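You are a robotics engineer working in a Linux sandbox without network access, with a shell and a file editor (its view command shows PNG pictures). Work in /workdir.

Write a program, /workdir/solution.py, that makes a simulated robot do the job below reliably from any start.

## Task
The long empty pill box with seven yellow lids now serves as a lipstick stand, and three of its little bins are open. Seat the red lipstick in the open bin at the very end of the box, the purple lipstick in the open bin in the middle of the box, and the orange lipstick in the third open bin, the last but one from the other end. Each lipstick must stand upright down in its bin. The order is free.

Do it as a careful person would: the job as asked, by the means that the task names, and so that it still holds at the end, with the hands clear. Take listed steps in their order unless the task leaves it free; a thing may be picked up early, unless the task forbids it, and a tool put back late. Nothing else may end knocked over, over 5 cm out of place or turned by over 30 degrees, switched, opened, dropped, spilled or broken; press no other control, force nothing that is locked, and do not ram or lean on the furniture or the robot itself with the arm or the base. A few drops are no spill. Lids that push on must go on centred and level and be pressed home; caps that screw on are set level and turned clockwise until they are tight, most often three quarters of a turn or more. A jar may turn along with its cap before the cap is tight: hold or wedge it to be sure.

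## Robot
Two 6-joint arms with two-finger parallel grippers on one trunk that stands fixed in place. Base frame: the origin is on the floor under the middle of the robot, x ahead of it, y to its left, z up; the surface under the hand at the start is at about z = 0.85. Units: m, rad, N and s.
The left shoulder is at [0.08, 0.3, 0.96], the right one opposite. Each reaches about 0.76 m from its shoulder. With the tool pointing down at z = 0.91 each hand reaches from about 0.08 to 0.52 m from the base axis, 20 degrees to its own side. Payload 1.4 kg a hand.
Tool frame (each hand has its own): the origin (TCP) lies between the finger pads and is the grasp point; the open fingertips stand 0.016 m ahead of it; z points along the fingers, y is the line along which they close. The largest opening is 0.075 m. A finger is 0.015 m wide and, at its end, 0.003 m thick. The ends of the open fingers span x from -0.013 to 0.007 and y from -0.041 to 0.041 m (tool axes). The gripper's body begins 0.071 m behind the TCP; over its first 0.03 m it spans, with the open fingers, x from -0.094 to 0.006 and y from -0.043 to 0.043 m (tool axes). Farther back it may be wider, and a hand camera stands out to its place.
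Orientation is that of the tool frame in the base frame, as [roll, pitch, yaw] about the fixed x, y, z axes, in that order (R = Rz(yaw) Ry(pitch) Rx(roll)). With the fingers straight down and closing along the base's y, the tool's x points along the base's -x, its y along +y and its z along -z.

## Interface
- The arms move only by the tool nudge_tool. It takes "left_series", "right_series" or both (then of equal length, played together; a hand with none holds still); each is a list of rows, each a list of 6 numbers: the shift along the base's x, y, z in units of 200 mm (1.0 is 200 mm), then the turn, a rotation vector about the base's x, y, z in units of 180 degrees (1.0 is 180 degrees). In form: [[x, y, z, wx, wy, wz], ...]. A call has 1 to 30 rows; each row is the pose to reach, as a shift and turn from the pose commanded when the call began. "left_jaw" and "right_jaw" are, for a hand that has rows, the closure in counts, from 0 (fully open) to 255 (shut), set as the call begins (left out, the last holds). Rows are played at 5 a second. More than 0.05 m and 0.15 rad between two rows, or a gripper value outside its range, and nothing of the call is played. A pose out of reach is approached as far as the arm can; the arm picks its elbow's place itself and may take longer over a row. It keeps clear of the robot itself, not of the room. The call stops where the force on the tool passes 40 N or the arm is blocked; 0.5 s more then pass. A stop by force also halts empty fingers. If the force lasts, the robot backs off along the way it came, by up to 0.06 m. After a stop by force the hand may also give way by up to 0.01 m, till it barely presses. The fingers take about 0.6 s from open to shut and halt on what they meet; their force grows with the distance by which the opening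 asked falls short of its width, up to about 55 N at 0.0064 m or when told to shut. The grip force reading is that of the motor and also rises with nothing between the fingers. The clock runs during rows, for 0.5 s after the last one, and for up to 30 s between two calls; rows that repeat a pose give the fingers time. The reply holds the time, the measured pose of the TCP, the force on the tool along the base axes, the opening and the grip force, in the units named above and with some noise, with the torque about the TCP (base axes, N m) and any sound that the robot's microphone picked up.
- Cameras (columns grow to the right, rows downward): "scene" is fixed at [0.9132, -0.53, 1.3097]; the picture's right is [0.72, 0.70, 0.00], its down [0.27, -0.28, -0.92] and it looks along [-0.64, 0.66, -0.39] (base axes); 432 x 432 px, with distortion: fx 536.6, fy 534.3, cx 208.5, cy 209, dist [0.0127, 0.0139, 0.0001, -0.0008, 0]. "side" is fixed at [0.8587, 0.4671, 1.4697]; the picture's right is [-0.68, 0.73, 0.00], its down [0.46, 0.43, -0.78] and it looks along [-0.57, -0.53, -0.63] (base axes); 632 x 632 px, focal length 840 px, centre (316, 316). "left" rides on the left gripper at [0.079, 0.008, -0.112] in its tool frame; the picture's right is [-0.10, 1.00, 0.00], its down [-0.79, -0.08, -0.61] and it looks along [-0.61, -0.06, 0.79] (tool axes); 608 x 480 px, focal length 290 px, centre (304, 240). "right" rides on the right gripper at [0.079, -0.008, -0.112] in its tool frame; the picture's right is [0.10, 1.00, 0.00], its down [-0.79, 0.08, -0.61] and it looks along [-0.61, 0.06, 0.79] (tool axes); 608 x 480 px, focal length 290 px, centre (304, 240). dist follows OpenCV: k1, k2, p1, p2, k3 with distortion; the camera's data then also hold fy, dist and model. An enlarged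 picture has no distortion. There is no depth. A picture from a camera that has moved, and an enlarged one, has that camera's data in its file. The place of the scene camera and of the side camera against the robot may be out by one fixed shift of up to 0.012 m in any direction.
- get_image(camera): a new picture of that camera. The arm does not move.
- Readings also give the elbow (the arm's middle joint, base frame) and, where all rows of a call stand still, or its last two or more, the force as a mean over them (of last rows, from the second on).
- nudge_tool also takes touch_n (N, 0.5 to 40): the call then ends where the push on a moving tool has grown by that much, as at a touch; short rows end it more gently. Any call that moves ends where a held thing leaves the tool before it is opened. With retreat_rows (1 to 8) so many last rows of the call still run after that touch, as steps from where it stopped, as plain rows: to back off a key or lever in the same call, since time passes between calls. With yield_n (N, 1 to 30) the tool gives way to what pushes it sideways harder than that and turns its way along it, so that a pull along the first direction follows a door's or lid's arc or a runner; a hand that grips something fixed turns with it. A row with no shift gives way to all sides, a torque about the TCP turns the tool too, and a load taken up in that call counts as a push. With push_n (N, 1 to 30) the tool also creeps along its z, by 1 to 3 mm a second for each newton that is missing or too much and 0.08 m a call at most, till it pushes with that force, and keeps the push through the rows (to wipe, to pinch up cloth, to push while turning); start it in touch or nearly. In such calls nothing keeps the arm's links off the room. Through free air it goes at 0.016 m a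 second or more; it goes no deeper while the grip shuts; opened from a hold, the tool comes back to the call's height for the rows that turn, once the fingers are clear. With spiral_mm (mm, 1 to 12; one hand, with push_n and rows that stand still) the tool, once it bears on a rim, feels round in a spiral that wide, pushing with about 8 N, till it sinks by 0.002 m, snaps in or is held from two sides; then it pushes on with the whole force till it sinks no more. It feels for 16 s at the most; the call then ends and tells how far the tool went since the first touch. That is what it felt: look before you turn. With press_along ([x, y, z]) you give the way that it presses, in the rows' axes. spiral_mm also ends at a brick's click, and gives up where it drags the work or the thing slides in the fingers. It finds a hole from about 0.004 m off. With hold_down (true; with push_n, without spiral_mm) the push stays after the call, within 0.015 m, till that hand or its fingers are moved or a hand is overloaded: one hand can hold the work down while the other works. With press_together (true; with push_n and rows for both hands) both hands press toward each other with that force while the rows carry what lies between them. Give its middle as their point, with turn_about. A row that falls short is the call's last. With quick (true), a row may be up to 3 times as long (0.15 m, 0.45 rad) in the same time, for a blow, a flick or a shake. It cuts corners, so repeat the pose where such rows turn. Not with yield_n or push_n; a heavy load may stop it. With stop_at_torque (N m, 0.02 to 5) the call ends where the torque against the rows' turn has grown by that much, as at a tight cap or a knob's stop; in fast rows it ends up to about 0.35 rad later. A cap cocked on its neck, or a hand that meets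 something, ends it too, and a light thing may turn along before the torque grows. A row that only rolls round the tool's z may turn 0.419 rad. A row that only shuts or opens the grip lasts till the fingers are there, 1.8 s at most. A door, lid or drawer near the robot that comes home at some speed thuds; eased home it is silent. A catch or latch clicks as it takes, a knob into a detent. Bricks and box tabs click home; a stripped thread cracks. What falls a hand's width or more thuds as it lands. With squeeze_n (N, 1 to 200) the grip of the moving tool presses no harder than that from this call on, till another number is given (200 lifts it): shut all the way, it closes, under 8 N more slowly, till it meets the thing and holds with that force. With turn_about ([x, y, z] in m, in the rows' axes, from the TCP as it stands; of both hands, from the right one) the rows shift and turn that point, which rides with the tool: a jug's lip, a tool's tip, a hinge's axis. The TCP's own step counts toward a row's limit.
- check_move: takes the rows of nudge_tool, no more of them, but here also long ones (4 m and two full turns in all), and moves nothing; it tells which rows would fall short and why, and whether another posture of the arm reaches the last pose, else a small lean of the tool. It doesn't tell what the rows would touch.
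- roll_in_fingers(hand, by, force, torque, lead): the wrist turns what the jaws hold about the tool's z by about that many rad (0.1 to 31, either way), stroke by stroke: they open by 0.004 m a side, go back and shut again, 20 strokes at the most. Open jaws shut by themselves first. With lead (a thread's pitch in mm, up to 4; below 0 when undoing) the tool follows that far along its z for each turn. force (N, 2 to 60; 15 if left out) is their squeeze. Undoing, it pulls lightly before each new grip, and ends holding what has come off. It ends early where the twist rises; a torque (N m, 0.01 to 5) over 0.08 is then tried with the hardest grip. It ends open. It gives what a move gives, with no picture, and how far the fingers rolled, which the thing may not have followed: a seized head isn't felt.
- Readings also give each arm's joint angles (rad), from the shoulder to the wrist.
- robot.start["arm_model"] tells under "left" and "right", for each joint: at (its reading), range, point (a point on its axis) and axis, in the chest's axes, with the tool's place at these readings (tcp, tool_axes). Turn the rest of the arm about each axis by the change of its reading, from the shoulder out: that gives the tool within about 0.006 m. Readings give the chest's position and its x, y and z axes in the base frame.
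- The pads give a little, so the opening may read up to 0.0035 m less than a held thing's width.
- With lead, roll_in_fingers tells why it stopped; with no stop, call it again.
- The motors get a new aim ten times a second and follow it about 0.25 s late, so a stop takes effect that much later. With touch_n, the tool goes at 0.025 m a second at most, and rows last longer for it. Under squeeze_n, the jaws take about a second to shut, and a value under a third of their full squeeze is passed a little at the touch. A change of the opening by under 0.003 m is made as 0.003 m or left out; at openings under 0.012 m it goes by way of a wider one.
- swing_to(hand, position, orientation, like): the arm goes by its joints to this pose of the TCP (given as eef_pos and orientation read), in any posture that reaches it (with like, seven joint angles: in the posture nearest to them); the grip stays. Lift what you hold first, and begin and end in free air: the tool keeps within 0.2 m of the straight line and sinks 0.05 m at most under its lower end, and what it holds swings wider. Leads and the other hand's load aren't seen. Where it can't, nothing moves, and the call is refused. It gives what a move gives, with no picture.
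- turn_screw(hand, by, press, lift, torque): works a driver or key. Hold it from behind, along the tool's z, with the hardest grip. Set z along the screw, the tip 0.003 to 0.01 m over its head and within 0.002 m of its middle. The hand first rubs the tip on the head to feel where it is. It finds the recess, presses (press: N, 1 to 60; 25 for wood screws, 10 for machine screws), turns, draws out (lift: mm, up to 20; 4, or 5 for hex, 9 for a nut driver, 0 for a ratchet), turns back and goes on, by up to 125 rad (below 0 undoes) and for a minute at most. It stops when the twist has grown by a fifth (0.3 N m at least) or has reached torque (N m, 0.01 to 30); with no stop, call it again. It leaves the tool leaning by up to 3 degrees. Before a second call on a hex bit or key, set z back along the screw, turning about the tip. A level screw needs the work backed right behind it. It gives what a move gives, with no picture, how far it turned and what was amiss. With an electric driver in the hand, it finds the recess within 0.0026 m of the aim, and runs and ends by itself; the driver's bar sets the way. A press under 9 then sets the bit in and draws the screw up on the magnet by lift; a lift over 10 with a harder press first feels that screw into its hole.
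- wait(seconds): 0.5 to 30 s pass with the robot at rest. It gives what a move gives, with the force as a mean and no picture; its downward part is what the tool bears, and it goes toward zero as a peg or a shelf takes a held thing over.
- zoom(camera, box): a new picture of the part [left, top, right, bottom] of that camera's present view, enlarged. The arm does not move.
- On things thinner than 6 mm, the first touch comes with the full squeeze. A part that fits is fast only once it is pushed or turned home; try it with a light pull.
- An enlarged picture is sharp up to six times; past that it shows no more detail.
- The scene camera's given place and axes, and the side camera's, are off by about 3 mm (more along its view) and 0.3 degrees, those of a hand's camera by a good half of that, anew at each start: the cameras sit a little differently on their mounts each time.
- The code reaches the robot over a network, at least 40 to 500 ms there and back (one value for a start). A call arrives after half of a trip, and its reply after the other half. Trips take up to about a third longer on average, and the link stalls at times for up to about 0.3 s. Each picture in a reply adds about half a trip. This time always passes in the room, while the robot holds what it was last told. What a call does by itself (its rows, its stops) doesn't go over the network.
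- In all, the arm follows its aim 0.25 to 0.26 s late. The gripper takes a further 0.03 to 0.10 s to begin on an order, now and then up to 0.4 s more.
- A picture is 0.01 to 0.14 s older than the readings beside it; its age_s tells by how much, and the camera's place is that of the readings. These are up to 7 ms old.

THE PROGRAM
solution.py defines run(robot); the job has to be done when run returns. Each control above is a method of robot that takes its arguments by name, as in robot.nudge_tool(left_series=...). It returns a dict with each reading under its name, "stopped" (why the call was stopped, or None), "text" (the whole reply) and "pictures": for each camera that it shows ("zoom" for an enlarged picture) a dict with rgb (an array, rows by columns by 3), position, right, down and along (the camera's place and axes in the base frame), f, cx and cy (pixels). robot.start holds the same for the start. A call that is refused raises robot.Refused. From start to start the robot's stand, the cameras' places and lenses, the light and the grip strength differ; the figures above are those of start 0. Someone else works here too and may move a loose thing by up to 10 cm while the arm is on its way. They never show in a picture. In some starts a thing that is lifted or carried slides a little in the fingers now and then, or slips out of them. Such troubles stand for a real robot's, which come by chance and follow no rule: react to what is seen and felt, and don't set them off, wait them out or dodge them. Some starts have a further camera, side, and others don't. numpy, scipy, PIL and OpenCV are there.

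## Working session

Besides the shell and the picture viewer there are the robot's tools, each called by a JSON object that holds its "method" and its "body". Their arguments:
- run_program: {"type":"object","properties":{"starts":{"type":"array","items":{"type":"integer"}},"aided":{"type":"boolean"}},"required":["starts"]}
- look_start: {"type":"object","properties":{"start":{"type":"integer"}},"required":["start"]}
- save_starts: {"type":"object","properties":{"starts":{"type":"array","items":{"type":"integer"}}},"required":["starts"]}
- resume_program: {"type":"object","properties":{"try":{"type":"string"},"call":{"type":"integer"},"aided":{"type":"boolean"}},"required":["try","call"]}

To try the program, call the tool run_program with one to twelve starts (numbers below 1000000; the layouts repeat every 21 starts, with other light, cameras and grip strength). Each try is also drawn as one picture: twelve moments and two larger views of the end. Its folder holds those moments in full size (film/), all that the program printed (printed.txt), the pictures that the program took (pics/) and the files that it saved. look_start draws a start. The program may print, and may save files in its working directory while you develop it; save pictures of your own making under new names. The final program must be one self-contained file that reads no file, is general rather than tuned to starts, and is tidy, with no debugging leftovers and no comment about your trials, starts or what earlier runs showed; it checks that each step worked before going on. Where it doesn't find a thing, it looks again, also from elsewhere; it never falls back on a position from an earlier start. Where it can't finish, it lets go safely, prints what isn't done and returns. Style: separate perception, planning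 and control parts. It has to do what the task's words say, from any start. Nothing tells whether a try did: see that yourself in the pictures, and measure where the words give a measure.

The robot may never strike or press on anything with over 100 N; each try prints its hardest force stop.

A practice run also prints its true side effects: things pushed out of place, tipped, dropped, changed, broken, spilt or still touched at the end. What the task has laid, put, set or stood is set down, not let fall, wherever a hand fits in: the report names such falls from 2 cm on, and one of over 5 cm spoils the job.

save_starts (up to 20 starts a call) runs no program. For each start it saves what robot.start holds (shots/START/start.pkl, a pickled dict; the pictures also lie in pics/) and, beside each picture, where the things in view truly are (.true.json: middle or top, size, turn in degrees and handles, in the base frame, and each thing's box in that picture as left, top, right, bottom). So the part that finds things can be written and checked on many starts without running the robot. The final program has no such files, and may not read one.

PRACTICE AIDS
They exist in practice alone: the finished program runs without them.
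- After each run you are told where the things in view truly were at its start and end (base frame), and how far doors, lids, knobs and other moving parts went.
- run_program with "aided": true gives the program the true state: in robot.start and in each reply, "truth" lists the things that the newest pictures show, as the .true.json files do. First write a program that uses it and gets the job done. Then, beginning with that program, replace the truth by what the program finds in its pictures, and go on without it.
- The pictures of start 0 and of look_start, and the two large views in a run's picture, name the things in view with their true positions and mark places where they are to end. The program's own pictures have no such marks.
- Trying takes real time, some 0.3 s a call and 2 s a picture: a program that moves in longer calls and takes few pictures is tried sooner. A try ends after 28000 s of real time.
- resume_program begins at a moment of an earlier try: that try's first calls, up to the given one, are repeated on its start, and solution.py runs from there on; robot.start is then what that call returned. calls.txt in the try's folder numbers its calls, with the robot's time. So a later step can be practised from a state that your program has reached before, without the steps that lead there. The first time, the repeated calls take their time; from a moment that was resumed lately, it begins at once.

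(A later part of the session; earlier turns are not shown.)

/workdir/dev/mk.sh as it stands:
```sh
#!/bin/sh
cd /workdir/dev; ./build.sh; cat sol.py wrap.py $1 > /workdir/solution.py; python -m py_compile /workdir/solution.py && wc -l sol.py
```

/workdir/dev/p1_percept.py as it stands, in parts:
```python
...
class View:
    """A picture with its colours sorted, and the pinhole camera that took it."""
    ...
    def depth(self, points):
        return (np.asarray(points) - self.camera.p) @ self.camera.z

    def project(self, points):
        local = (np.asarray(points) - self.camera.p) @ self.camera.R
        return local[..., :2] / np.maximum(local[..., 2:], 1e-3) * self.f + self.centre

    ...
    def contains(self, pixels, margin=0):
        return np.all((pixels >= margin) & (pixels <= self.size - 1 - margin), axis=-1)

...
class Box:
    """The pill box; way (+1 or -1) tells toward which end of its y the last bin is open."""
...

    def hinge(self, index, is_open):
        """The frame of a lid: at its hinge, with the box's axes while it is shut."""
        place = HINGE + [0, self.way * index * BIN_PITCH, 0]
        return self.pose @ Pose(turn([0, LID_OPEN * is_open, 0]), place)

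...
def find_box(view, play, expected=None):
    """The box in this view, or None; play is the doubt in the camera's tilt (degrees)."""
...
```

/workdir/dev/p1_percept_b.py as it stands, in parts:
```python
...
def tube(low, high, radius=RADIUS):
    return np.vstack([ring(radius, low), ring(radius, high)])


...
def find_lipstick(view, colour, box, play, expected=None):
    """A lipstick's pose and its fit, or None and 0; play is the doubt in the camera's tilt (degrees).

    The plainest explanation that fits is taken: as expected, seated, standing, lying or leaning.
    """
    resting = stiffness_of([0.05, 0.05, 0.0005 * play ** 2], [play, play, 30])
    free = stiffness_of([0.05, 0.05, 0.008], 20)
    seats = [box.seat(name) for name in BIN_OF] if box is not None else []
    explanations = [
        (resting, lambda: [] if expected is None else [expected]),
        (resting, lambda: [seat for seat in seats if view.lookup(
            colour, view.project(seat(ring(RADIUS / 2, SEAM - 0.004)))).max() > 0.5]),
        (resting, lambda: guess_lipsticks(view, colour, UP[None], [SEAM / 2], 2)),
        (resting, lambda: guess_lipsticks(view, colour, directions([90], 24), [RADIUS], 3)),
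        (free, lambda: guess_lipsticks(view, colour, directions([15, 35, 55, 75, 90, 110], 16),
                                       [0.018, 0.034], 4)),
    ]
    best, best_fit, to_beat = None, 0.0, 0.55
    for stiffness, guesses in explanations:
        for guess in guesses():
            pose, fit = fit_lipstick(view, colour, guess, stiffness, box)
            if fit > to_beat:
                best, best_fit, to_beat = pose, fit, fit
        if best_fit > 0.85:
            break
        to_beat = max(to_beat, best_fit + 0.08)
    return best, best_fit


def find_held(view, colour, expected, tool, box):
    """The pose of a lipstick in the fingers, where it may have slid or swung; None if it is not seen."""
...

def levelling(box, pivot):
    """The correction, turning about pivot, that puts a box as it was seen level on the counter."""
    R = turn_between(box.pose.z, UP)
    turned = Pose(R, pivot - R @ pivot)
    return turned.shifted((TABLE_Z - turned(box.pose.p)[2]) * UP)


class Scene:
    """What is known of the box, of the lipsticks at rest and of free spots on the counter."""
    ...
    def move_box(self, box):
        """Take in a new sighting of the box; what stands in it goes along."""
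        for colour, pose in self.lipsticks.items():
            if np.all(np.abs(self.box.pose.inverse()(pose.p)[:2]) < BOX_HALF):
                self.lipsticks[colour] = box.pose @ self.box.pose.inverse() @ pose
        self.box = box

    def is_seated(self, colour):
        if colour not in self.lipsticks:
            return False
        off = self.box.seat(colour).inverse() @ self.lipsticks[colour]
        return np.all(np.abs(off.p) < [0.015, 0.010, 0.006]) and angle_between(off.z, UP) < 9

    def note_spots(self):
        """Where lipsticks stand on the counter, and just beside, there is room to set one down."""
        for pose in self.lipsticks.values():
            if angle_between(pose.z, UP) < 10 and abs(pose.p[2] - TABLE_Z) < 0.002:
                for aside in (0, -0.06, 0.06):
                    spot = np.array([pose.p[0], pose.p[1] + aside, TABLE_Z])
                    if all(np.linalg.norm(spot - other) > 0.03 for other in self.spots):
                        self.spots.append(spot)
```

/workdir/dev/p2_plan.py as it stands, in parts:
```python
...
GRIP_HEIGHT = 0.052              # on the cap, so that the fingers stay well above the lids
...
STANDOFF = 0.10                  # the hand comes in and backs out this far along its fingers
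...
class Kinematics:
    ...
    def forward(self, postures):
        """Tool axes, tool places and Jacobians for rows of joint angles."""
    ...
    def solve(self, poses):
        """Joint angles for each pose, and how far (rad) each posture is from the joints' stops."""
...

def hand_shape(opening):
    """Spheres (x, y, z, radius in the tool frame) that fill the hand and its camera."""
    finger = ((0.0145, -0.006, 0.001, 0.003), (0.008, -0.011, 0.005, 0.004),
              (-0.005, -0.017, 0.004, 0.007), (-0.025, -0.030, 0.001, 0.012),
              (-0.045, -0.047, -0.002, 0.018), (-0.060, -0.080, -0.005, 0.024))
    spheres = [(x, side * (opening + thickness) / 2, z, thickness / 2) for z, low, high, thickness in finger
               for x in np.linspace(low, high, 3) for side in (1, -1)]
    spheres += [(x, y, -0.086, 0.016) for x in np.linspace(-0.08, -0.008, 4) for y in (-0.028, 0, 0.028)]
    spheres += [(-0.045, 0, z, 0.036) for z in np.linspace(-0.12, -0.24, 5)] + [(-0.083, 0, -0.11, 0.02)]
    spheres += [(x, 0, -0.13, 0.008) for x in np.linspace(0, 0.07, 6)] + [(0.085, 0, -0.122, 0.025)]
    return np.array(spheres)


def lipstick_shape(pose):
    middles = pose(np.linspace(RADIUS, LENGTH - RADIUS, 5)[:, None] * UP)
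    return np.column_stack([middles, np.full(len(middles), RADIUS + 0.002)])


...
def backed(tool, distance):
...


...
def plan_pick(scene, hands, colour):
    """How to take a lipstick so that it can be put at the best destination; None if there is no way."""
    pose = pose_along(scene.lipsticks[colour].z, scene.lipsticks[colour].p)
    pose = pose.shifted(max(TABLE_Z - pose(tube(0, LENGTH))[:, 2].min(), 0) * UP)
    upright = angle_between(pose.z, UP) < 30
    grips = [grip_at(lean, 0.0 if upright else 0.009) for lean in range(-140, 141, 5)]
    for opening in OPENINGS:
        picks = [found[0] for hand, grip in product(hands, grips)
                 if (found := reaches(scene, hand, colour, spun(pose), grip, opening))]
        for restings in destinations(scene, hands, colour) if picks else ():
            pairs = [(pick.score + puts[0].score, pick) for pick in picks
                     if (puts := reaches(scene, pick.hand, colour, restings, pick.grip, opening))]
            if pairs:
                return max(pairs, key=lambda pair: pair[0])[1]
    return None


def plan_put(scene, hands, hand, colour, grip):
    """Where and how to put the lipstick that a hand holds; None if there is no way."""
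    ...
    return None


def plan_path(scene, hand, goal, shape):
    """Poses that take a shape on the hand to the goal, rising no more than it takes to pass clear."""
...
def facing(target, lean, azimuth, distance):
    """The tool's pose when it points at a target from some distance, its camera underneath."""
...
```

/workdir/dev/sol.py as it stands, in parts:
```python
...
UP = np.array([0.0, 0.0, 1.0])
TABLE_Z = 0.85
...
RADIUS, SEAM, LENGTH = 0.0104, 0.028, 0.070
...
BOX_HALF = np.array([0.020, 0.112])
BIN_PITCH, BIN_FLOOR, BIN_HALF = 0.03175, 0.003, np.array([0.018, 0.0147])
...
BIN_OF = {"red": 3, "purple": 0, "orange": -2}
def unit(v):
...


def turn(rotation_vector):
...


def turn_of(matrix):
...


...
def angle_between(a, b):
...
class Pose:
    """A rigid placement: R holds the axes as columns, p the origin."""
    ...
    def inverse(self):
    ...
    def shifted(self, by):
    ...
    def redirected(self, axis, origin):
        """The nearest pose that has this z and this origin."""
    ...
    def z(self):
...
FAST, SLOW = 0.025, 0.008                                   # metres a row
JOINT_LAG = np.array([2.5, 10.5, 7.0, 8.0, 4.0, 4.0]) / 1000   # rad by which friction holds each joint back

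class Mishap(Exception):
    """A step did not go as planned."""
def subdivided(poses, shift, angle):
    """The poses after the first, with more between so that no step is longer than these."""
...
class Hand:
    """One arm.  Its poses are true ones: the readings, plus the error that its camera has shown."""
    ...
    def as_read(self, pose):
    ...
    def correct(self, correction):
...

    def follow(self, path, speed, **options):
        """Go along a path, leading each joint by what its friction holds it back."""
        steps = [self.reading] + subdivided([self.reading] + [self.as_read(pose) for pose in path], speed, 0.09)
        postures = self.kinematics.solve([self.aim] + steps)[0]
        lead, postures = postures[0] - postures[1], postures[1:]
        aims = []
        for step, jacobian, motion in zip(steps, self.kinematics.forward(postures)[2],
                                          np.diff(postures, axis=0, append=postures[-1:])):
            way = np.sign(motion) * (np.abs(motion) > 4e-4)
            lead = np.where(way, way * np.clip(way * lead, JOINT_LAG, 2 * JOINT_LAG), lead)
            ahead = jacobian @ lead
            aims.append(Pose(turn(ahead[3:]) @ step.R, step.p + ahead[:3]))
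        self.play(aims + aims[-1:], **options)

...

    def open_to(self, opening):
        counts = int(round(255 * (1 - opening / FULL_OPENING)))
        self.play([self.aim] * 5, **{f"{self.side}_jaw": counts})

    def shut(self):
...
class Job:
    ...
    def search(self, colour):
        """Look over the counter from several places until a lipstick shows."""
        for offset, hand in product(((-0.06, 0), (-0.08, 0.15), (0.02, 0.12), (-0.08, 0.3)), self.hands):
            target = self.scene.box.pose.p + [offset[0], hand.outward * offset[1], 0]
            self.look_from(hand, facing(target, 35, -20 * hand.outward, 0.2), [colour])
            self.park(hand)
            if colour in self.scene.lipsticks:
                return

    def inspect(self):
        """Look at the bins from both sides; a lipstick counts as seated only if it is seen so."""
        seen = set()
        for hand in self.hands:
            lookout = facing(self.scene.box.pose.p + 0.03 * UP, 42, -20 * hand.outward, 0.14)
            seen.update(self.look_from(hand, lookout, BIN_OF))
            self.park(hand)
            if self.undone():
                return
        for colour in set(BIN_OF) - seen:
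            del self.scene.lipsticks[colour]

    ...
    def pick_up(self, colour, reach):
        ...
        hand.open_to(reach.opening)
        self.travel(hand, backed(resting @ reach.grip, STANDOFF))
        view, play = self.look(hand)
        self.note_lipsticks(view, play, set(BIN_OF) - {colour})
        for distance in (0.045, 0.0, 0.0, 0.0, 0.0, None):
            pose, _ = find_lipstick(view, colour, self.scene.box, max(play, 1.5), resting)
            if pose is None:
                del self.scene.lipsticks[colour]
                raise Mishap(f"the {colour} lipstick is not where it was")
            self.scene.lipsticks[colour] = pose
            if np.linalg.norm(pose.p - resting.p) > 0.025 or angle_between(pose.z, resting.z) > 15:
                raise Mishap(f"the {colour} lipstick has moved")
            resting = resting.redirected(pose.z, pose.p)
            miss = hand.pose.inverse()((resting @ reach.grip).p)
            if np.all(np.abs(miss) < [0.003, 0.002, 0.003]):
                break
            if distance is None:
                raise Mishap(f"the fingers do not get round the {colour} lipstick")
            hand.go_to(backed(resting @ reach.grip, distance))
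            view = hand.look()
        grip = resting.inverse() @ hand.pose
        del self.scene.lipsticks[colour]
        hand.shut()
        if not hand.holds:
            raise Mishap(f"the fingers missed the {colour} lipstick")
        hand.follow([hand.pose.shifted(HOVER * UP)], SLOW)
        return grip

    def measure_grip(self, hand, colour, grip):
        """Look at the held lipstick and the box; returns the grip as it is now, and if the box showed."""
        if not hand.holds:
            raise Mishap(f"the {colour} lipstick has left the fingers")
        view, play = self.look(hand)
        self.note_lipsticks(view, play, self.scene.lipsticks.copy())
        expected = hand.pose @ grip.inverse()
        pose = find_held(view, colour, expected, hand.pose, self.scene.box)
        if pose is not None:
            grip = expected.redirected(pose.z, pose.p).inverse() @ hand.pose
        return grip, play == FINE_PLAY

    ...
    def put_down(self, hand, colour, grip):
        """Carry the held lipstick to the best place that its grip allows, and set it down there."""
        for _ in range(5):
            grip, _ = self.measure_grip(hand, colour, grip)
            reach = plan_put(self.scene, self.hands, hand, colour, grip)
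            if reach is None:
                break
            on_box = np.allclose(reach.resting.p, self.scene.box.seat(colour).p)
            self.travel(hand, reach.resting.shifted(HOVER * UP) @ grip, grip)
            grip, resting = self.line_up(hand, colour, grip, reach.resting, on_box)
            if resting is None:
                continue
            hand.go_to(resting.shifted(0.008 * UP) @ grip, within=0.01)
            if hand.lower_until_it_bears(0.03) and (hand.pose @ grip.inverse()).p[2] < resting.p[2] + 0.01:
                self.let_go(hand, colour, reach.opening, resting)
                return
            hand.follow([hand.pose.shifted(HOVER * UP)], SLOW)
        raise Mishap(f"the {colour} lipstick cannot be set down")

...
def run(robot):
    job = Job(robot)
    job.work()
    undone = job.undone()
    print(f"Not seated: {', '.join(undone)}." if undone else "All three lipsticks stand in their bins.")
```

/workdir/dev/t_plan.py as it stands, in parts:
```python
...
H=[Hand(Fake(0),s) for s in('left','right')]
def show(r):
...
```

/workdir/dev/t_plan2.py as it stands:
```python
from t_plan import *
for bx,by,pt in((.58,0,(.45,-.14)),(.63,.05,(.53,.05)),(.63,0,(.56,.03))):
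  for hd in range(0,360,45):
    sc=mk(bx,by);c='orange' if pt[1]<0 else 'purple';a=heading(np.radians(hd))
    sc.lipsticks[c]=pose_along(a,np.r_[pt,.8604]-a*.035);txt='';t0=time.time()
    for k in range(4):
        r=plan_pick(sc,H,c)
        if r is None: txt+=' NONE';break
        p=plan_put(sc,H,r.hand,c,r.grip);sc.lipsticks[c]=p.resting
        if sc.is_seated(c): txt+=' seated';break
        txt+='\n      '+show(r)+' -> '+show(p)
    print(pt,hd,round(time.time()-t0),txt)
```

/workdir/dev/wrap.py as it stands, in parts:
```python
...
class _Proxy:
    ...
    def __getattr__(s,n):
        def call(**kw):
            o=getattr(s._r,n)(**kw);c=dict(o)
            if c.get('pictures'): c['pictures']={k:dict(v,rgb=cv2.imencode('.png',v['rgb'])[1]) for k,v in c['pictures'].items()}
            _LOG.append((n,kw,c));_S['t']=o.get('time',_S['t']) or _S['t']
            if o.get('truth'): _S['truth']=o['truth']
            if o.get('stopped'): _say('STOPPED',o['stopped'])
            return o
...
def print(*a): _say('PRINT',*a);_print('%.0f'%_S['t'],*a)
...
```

View /workdir/view/v1.png

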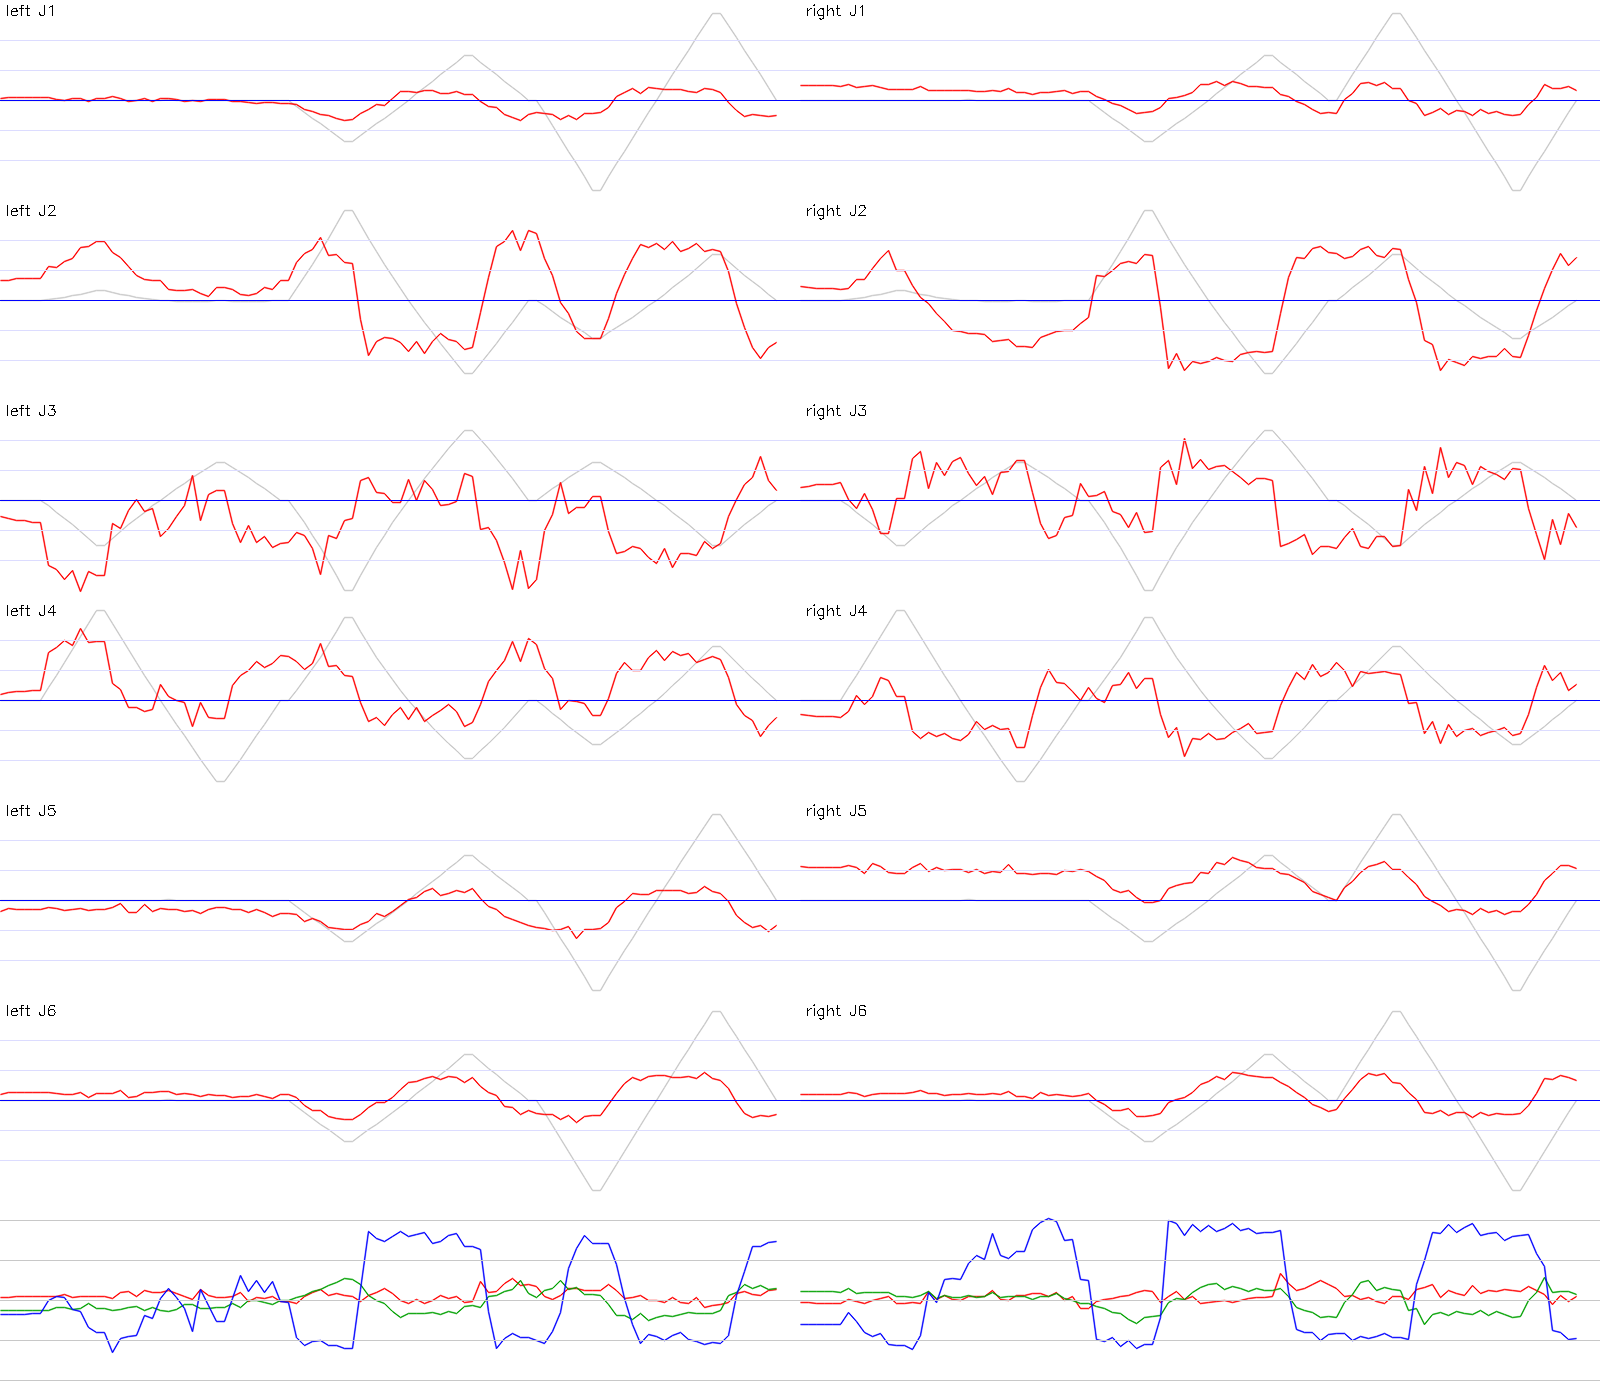

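```bash
cd /workdir/dev; python - <<'E'
s=open('p3_control.py').read()
s=s.replace('''JOINT_LAG = np.array([2.5, 10.5, 7.0, 8.0, 4.0, 4.0]) / 1000   # rad by which friction holds each joint back''','''JOINT_LAG = np.array([3.5, 13, 8, 7, 5, 5]) / 1000          # rad by which friction holds a joint back''')
a=s.index('    def follow'); b=s.index('    def open_to')
s=s[:a]+'''    def follow(self, path, speed):
        """Go along a path, leading each joint by what its friction holds it back."""
        steps = subdivided([self.reading] + [self.as_read(pose) for pose in path], speed, 0.09)
        steps.insert(0, self.reading)
        postures = self.kinematics.solve([self.aim] + steps)[0]
        lead, postures = np.clip(postures[0] - postures[1], -JOINT_LAG, JOINT_LAG), postures[1:]
        aims = []
        for step, jacobian, motion in zip(steps, self.kinematics.forward(postures)[2],
                                          np.diff(postures, axis=0, append=postures[-1:])):
            lead = np.clip(lead + 3 * motion, -JOINT_LAG, JOINT_LAG)
            ahead = jacobian @ lead
            aims.append(Pose(turn(ahead[3:]) @ step.R, step.p + ahead[:3]))
        self.play(aims + aims[-1:])

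    def nudge(self, shift, rotation=np.eye(3)):
        self.play([Pose(rotation @ self.aim.R, self.aim.p + shift)] * 2)

    def go_to(self, goal):
        """Go straight to a pose nearby and work off what the arm falls short."""
        if np.linalg.norm(goal.p - self.pose.p) > 0.012:
            self.follow([goal], SLOW)
        for _ in range(4):
            miss, twist = goal.p - self.pose.p, self.as_read(goal).R @ self.reading.R.T
            if np.linalg.norm(miss / [0.0012, 0.001, 0.003]) < 1 and np.linalg.norm(turn_of(twist)) < 0.025:
                break
            self.nudge(miss, twist)

    def sink_to(self, height):
        """Go down to a height in small steps, or until something bears the load; then stop pressing."""
        lag = self.pose.p[2] - self.aim.p[2]
        while self.pose.p[2] > height + 0.001 and self.pose.p[2] - self.aim.p[2] < lag + 0.011:
            self.nudge(-np.clip(self.pose.p[2] - height, 0.002, 0.005) * UP)
        self.play([self.reading] * 2)

    def rise(self, by):
        self.follow([self.pose.shifted(by * UP)], SLOW)

'''+s[b:]
open('p3_control.py','w').write(s)

s=open('p1_percept_b.py').read()
s=s.replace('''def levelling(''','''def settled(pose, box):
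    """The pose made exact where it is nearly upright in a bin or on the counter, or nearly lying there."""
    tilt = angle_between(pose.z, UP)
    in_box = box is not None and box.covers(pose.p)
    floor = TABLE_Z + BIN_FLOOR * in_box
    if tilt < 9 and abs(pose.p[2] - floor) < 0.009:
        return pose.redirected(UP, [*pose.p[:2], floor])
    if abs(tilt - 90) < 9 and abs(pose([0, 0, LENGTH / 2])[2] - TABLE_Z - RADIUS) < 0.009:
        return pose.redirected(unit(pose.z * [1, 1, 0]), [*pose.p[:2], TABLE_Z + RADIUS])
    return pose


def shows_whole(view, pose, shape):
    """Whether a lipstick lies wholly in the picture, clear of the spheres of a shape."""
    pixels = view.project(pose(tube(0, LENGTH, RADIUS + 0.002)))
    shape = shape[view.depth(shape[:, :3]) > 0.03]
    widths = (shape[:, 3] + 0.005) * view.f / view.depth(shape[:, :3])
    gaps = np.linalg.norm(pixels[:, None] - view.project(shape[:, :3]), axis=2)
    return view.contains(pixels, 3).all() and np.all(gaps > widths)


def levelling(''')
s=s.replace("if np.all(np.abs(self.box.pose.inverse()(pose.p)[:2]) < BOX_HALF):","if self.box is not None and self.box.covers(pose.p):")
s=s.replace('''    def is_seated(self, colour):
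        if colour not in self.lipsticks:''','''    def note(self, colour, pose):
        self.lipsticks[colour] = settled(pose, self.box)

    def is_seated(self, colour):
        if colour not in self.lipsticks or self.box is None:''')
s=s.replace("np.all(np.abs(off.p) < [0.015, 0.010, 0.006]) and angle_between(off.z, UP) < 9","np.all(np.abs(off.p) < [0.015, 0.010, 0.001]) and angle_between(off.z, UP) < 1")
s=s.replace("if angle_between(pose.z, UP) < 10 and abs(pose.p[2] - TABLE_Z) < 0.002:\n                for aside in (0, -0.06, 0.06):\n                    spot = np.array([pose.p[0], pose.p[1] + aside, TABLE_Z])\n                    if all(np.linalg.norm(spot - other) > 0.03 for","if np.allclose([pose.z[2], pose.p[2]], [1, TABLE_Z]):\n                for nearer, aside in product((0, 0.035), (0, -0.06, 0.06)):\n                    spot = pose.p + [-nearer, aside, 0]\n                    if all(np.linalg.norm(spot - other) > 0.03 for")
s=s.replace("(resting, lambda: [] if expected is None else [expected]),","(resting, lambda: [] if expected is None else [settled(expected, box)]),")
open('p1_percept_b.py','w').write(s)
s=open('p1_percept.py').read()
s=s.replace('''    def hinge(self''','''    def covers(self, point):
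        return np.all(np.abs(self.pose.inverse()(point)[:2]) < BOX_HALF)

    def hinge(self''')
open('p1_percept.py','w').write(s)
s=open('p2_plan.py').read()
s=s.replace('''def hand_shape(opening):
    """Spheres (x, y, z, radius in the tool frame) that fill the hand and its camera."""''','''def hand_shape(opening, grip=None):
    """Spheres (x, y, z, radius in the tool frame) that fill the hand, its camera and what it grips."""''')
s=s.replace('''    return np.array(spheres)
''','''    return np.array(spheres + ([] if grip is None else list(lipstick_shape(grip.inverse()))))
''')
s=s.replace('''    pose = pose.shifted(max(TABLE_Z - pose(tube(0, LENGTH))[:, 2].min(), 0) * UP)
''','')
open('p2_plan.py','w').write(s)
E
cat > p4_task.py <<'E'


# ----------------------------------------------------------------------------------------------
# The job
# ----------------------------------------------------------------------------------------------

FIXED_PLAY, FINE_PLAY, ROUGH_PLAY = 0.3, 0.8, 4.0   # doubt in a camera's tilt (degrees)
HOVER = 0.038                                       # of a carried lipstick over where it is to rest
MOST_TRIES = 12                                     # at each lipstick


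class Job:
    def __init__(self, robot):
        self.robot = robot
        self.hands = [Hand(robot, side) for side in ("left", "right")]
        self.fixed_cameras = [name for name in ("scene", "side") if name in robot.start["pictures"]]
        self.scene = Scene()

    def undone(self):
        return [colour for colour in BIN_OF if not self.scene.is_seated(colour)]

    # Looking

    def look(self, hand):
        """A hand's view, levelled by the box where that shows, and the play that is left in it."""
        view = hand.look()
        box = find_box(view, ROUGH_PLAY, self.scene.box)
        if box is None:
            return view, ROUGH_PLAY
        correction = levelling(box, hand.pose.p)
        hand.correct(correction)
        view.camera = correction @ view.camera
        self.scene.move_box(Box(correction @ box.pose, box.way))
        return view, FINE_PLAY

    def note_lipsticks(self, hand, view, play, colours, grip=None):
        """Take in those lipsticks that a hand's view shows clearly; returns their colours."""
        shape = hand_shape(hand.opening, grip)
        shape[:, :3] = hand.pose(shape[:, :3])
        seen = []
        for colour in colours:
            pose, fit = find_lipstick(view, colour, self.scene.box, play, self.scene.lipsticks.get(colour))
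            if fit > 0.7 and shows_whole(view, pose, shape):
                self.scene.note(colour, pose)
                seen.append(colour)
        return seen

    def survey(self, colours):
        """Find the box and these lipsticks with all cameras, and tie the hands to what they show."""
        views = [(View(self.robot.get_image(camera=name)["pictures"][name]), FIXED_PLAY, None)
                 for name in self.fixed_cameras] + [(hand.look(), ROUGH_PLAY, hand) for hand in self.hands]
        anchored, sightings = False, []
        for view, play, hand in views:
            box = find_box(view, play, self.scene.box)
            if box is not None:
                if not anchored:
                    pivot = box.pose.p if hand is None else hand.pose.p
                    self.scene.move_box(Box(levelling(box, pivot) @ box.pose, box.way))
                    anchored = True
                correction = self.scene.box.pose @ box.pose.inverse()
                view.camera, play = correction @ view.camera, min(play, FINE_PLAY)
                if hand is not None:
                    hand.correct(correction)
            sightings += [(colour, *find_lipstick(view, colour, self.scene.box, play)) for colour in colours]
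        for colour, pose, fit in sorted(sightings, key=lambda sighting: sighting[2]):
            if fit > 0.7:
                self.scene.note(colour, pose)
        if not self.scene.spots:
            self.scene.note_spots()

    def look_at(self, hand, target, distance, colours):
        """Bring a hand's camera to bear on a place; returns which of the lipsticks it sees."""
        for other in self.hands:
            if other is not hand:
                self.park(other)
        self.travel(hand, facing(target, 42, -20 * hand.outward, distance))
        return self.note_lipsticks(hand, *self.look(hand), colours)

    def search(self, colour):
        """Look over the counter from several places until a lipstick shows."""
        for hand, (ahead, aside) in product(self.hands, ((-0.03, 0.0), (-0.12, 0.1), (-0.03, 0.22))):
            target = self.scene.box.pose.p + [ahead, aside * hand.outward, 0]
            if self.look_at(hand, target, 0.19, [colour]):
                return

    def inspect(self):
        """Look at the bins from both sides; a lipstick counts as seated only if it is seen so."""
        seen = set()
        for hand in self.hands:
            seen.update(self.look_at(hand, self.scene.box.pose.p + 0.025 * UP, 0.15, BIN_OF))
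            if self.undone():
                return
        for colour in set(BIN_OF) - seen:
            del self.scene.lipsticks[colour]

    # Moving

    def travel(self, hand, goal, grip=None):
        hand.follow(plan_path(self.scene, hand, goal, hand_shape(hand.opening, grip)), FAST)

    def park(self, hand):
        """Move a hand up to its own side, where its camera overlooks the counter."""
        goal = facing([0.41, 0.29 * hand.outward, TABLE_Z + 0.19], 50, -35 * hand.outward, 0)
        if self.scene.box is None:
            hand.follow([Pose(hand.pose.R, np.array([*hand.pose.p[:2], goal.p[2]])), goal], FAST)
        elif np.linalg.norm(hand.pose.p - goal.p) > 0.04:
            self.travel(hand, goal)

    def pick_up(self, colour, reach):
        """Come in on a lipstick by sight, grip it and lift it; returns the grip."""
        hand, resting = reach.hand, reach.resting
        hand.open_to(reach.opening)
        self.travel(hand, backed(resting @ reach.grip, STANDOFF))
        view, play = self.look(hand)
        self.note_lipsticks(hand, view, play, [other for other in self.undone() if other != colour])
        for distance in (0.045, 0, 0, 0, 0, None):
            pose, _ = find_lipstick(view, colour, self.scene.box, max(play, 1.5), resting)
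            if pose is None:
                del self.scene.lipsticks[colour]
                raise Mishap(f"the {colour} lipstick is not where it was")
            self.scene.note(colour, pose)
            axis = self.scene.lipsticks[colour].z
            seen = resting.redirected(axis, pose.p + GRIP_HEIGHT * (pose.z - axis))
            if np.linalg.norm(seen.p - resting.p) > 0.025 or angle_between(seen.z, resting.z) > 15:
                raise Mishap(f"the {colour} lipstick has moved")
            resting = seen
            if np.all(np.abs(hand.pose.inverse()((resting @ reach.grip).p)) < [0.004, 0.0025, 0.004]):
                break
            if distance is None:
                raise Mishap(f"the fingers do not get round the {colour} lipstick")
            hand.go_to(backed(resting @ reach.grip, distance))
            view = hand.look()
        grip = resting.inverse() @ hand.pose
        hand.shut()
        del self.scene.lipsticks[colour]
        if not hand.holds:
            raise Mishap(f"the fingers missed the {colour} lipstick")
        hand.rise(HOVER)
        return grip

    def measure_grip(self, hand, colour, grip):
        """Look at the held lipstick and the box; returns the grip as it is now, the view and its play."""
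        if not hand.holds:
            raise Mishap(f"the {colour} lipstick has left the fingers")
        view, play = self.look(hand)
        expected = hand.pose @ grip.inverse()
        pose = find_held(view, colour, expected, hand.pose, self.scene.box)
        if pose is not None:
            grip = expected.redirected(pose.z, pose.p).inverse() @ hand.pose
        return grip, view, play

    def lower_into_place(self, hand, colour, grip, resting):
        """Line the held lipstick up over its place and lower it; returns the grip and if it is down."""
        in_bin = self.scene.box.covers(resting.p)
        on_box = self.scene.box.pose.inverse() @ resting
        for _ in range(6):
            grip, _, play = self.measure_grip(hand, colour, grip)
            if in_bin and play != FINE_PLAY:
                hand.rise(0.05)
                self.survey([])
                return grip, False
            if in_bin:
                resting = self.scene.box.pose @ on_box
            held = hand.pose @ grip.inverse()
            miss, tilt = resting.p + HOVER * UP - held.p, angle_between(resting.z, held.z)
            if np.linalg.norm(miss[:2]) > 0.025 or tilt > 12:
                return grip, False
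            if tilt < 3 and np.all(np.abs(miss[:2]) < ([0.003, 0.002] if in_bin else 0.01)):
                break
            hand.go_to(resting.shifted(HOVER * UP) @ grip)
        else:
            return grip, False
        rest_height = (resting @ grip).p[2]
        hand.follow([hand.pose.shifted((rest_height + 0.01 - hand.pose.p[2]) * UP)], SLOW)
        hand.sink_to(rest_height - (0.001 if play == FINE_PLAY else 0.02))
        grip, _, play = self.measure_grip(hand, colour, grip)
        if (hand.pose @ grip.inverse()).p[2] < resting.p[2] + (0.005 if play == FINE_PLAY else 0.012):
            return grip, True
        hand.rise(HOVER)
        return grip, False

    def put_down(self, hand, colour, grip):
        """Carry the held lipstick to the best place that its grip allows, and set it down there."""
        for _ in range(5):
            grip, view, play = self.measure_grip(hand, colour, grip)
            self.note_lipsticks(hand, view, play, [other for other in self.undone() if other != colour], grip)
            reach = plan_put(self.scene, self.hands, hand, colour, grip)
            if reach is None:
                break
            self.travel(hand, reach.resting.shifted(HOVER * UP) @ grip, grip)
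            grip, is_down = self.lower_into_place(hand, colour, grip, reach.resting)
            if is_down:
                return self.let_go(hand, colour, reach.opening, hand.pose @ grip.inverse())
        raise Mishap(f"the {colour} lipstick cannot be set down")

    def let_go(self, hand, colour, opening, expected):
        hand.open_to(opening)
        hand.follow([backed(hand.pose, STANDOFF)], SLOW)
        view, play = self.look(hand)
        pose, fit = find_lipstick(view, colour, self.scene.box, play, expected)
        if fit < 0.65:
            raise Mishap(f"the {colour} lipstick does not show where it was set down")
        self.scene.note(colour, pose)

    def recover(self, reach):
        """After a mishap, put back what the hand still holds, clear the view and look afresh."""
        hand = reach.hand
        hand.rise(max(TABLE_Z + 0.1 - hand.pose.p[2], 0))
        if hand.holds:
            taken_at = reach.resting @ reach.grip
            self.travel(hand, taken_at.shifted(HOVER * UP), reach.grip)
            hand.sink_to(taken_at.p[2] - 0.01)
            hand.open_to(reach.opening)
            hand.follow([backed(hand.pose, STANDOFF)], SLOW)
        self.park(hand)
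        self.survey(self.undone())

    # The whole

    def move(self, colour):
        """Bring a lipstick to its bin, or a step nearer to it; returns False if there is no way to try."""
        if colour not in self.scene.lipsticks:
            self.search(colour)
        reach = plan_pick(self.scene, self.hands, colour) if colour in self.scene.lipsticks else None
        if reach is None:
            self.scene.lipsticks.pop(colour, None)
            return False
        for hand in self.hands:
            if hand is not reach.hand:
                self.park(hand)
        try:
            self.put_down(reach.hand, colour, self.pick_up(colour, reach))
        except Mishap as mishap:
            print(f"Starting over: {mishap}")
            self.recover(reach)
        return True

    def work(self):
        for hand in self.hands:
            self.park(hand)
        self.survey(BIN_OF)
        tries = dict.fromkeys(BIN_OF, 0)
        while left := [colour for colour in self.undone() if tries[colour] < MOST_TRIES]:
            colour = min(left, key=tries.get)
            tries[colour] += 1
            try:
                if not self.move(colour):
                    tries[colour] += 3
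                if not self.undone():
                    self.inspect()
            except Mishap as mishap:
                print(f"Starting over: {mishap}")
        for hand in self.hands:
            self.park(hand)


def run(robot):
    job = Job(robot)
    job.work()
    undone = job.undone()
    print(f"Not seated: {', '.join(undone)}." if undone else "All three lipsticks stand in their bins.")
E
sed -i "s/_wrap(Hand,'lower_until_it_bears'.*/_wrap(Hand,'sink_to',lambda r,h,z:_say('sunk',_f(h.pose.p),'to %.1f'%(z*1e3)))\n_wrap(Hand,'nudge',lambda r,h,s,*a:_say('  nudge',_f(s),'at',_f(h.pose.p)))/" wrap.py
./mk.sh; cat > t_park.py <<'E'
from t_plan import *
for z in(.16,.19,.22):
  for x in (.39,.41,.43):
    print(z,x,[H[0].solve([facing([x,.29,.85+z],l,-35,0)])[1][0].round(2) for l in(45,50,55,60)])
for bx,by in((.58,0),(.63,0),(.63,.05)):
  print([h.solve([facing([bx,by,.875],42,-20*h.outward,.15)])[1][0].round(2) for h in H],[H[0].solve([facing([bx+a,by+b,.85],42,-20,.19)])[1][0].round(2) for a,b in((-0.03, 0.0), (-0.12, 0.1), (-0.03, 0.22))])
E
python t_park.py; python t_plan2.py | grep -c NONE
```

```text
1237 sol.py
0.16 0.39 [np.float64(0.64), np.float64(0.56), np.float64(0.47), np.float64(0.39)]
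0.16 0.41 [np.float64(0.7), np.float64(0.61), np.float64(0.53), np.float64(0.44)]
0.16 0.43 [np.float64(0.77), np.float64(0.68), np.float64(0.59), np.float64(0.5)]
0.19 0.39 [np.float64(0.71), np.float64(0.68), np.float64(0.59), np.float64(0.51)]
0.19 0.41 [np.float64(0.73), np.float64(0.73), np.float64(0.64), np.float64(0.55)]
0.19 0.43 [np.float64(0.74), np.float64(0.8), np.float64(0.7), np.float64(0.61)]
0.22 0.39 [np.float64(0.6), np.float64(0.7), np.float64(0.72), np.float64(0.63)]
0.22 0.41 [np.float64(0.61), np.float64(0.72), np.float64(0.77), np.float64(0.68)]
0.22 0.43 [np.float64(0.62), np.float64(0.74), np.float64(0.83), np.float64(0.73)]
[np.float64(0.95), np.float64(0.95)] [np.float64(0.98), np.float64(0.5), np.float64(0.67)]
[np.float64(0.73), np.float64(0.73)] [np.float64(0.95), np.float64(0.63), np.float64(0.86)]
[np.float64(0.89), np.float64(0.48)] [np.float64(0.99), np.float64(0.57), np.float64(0.88)]
2
```

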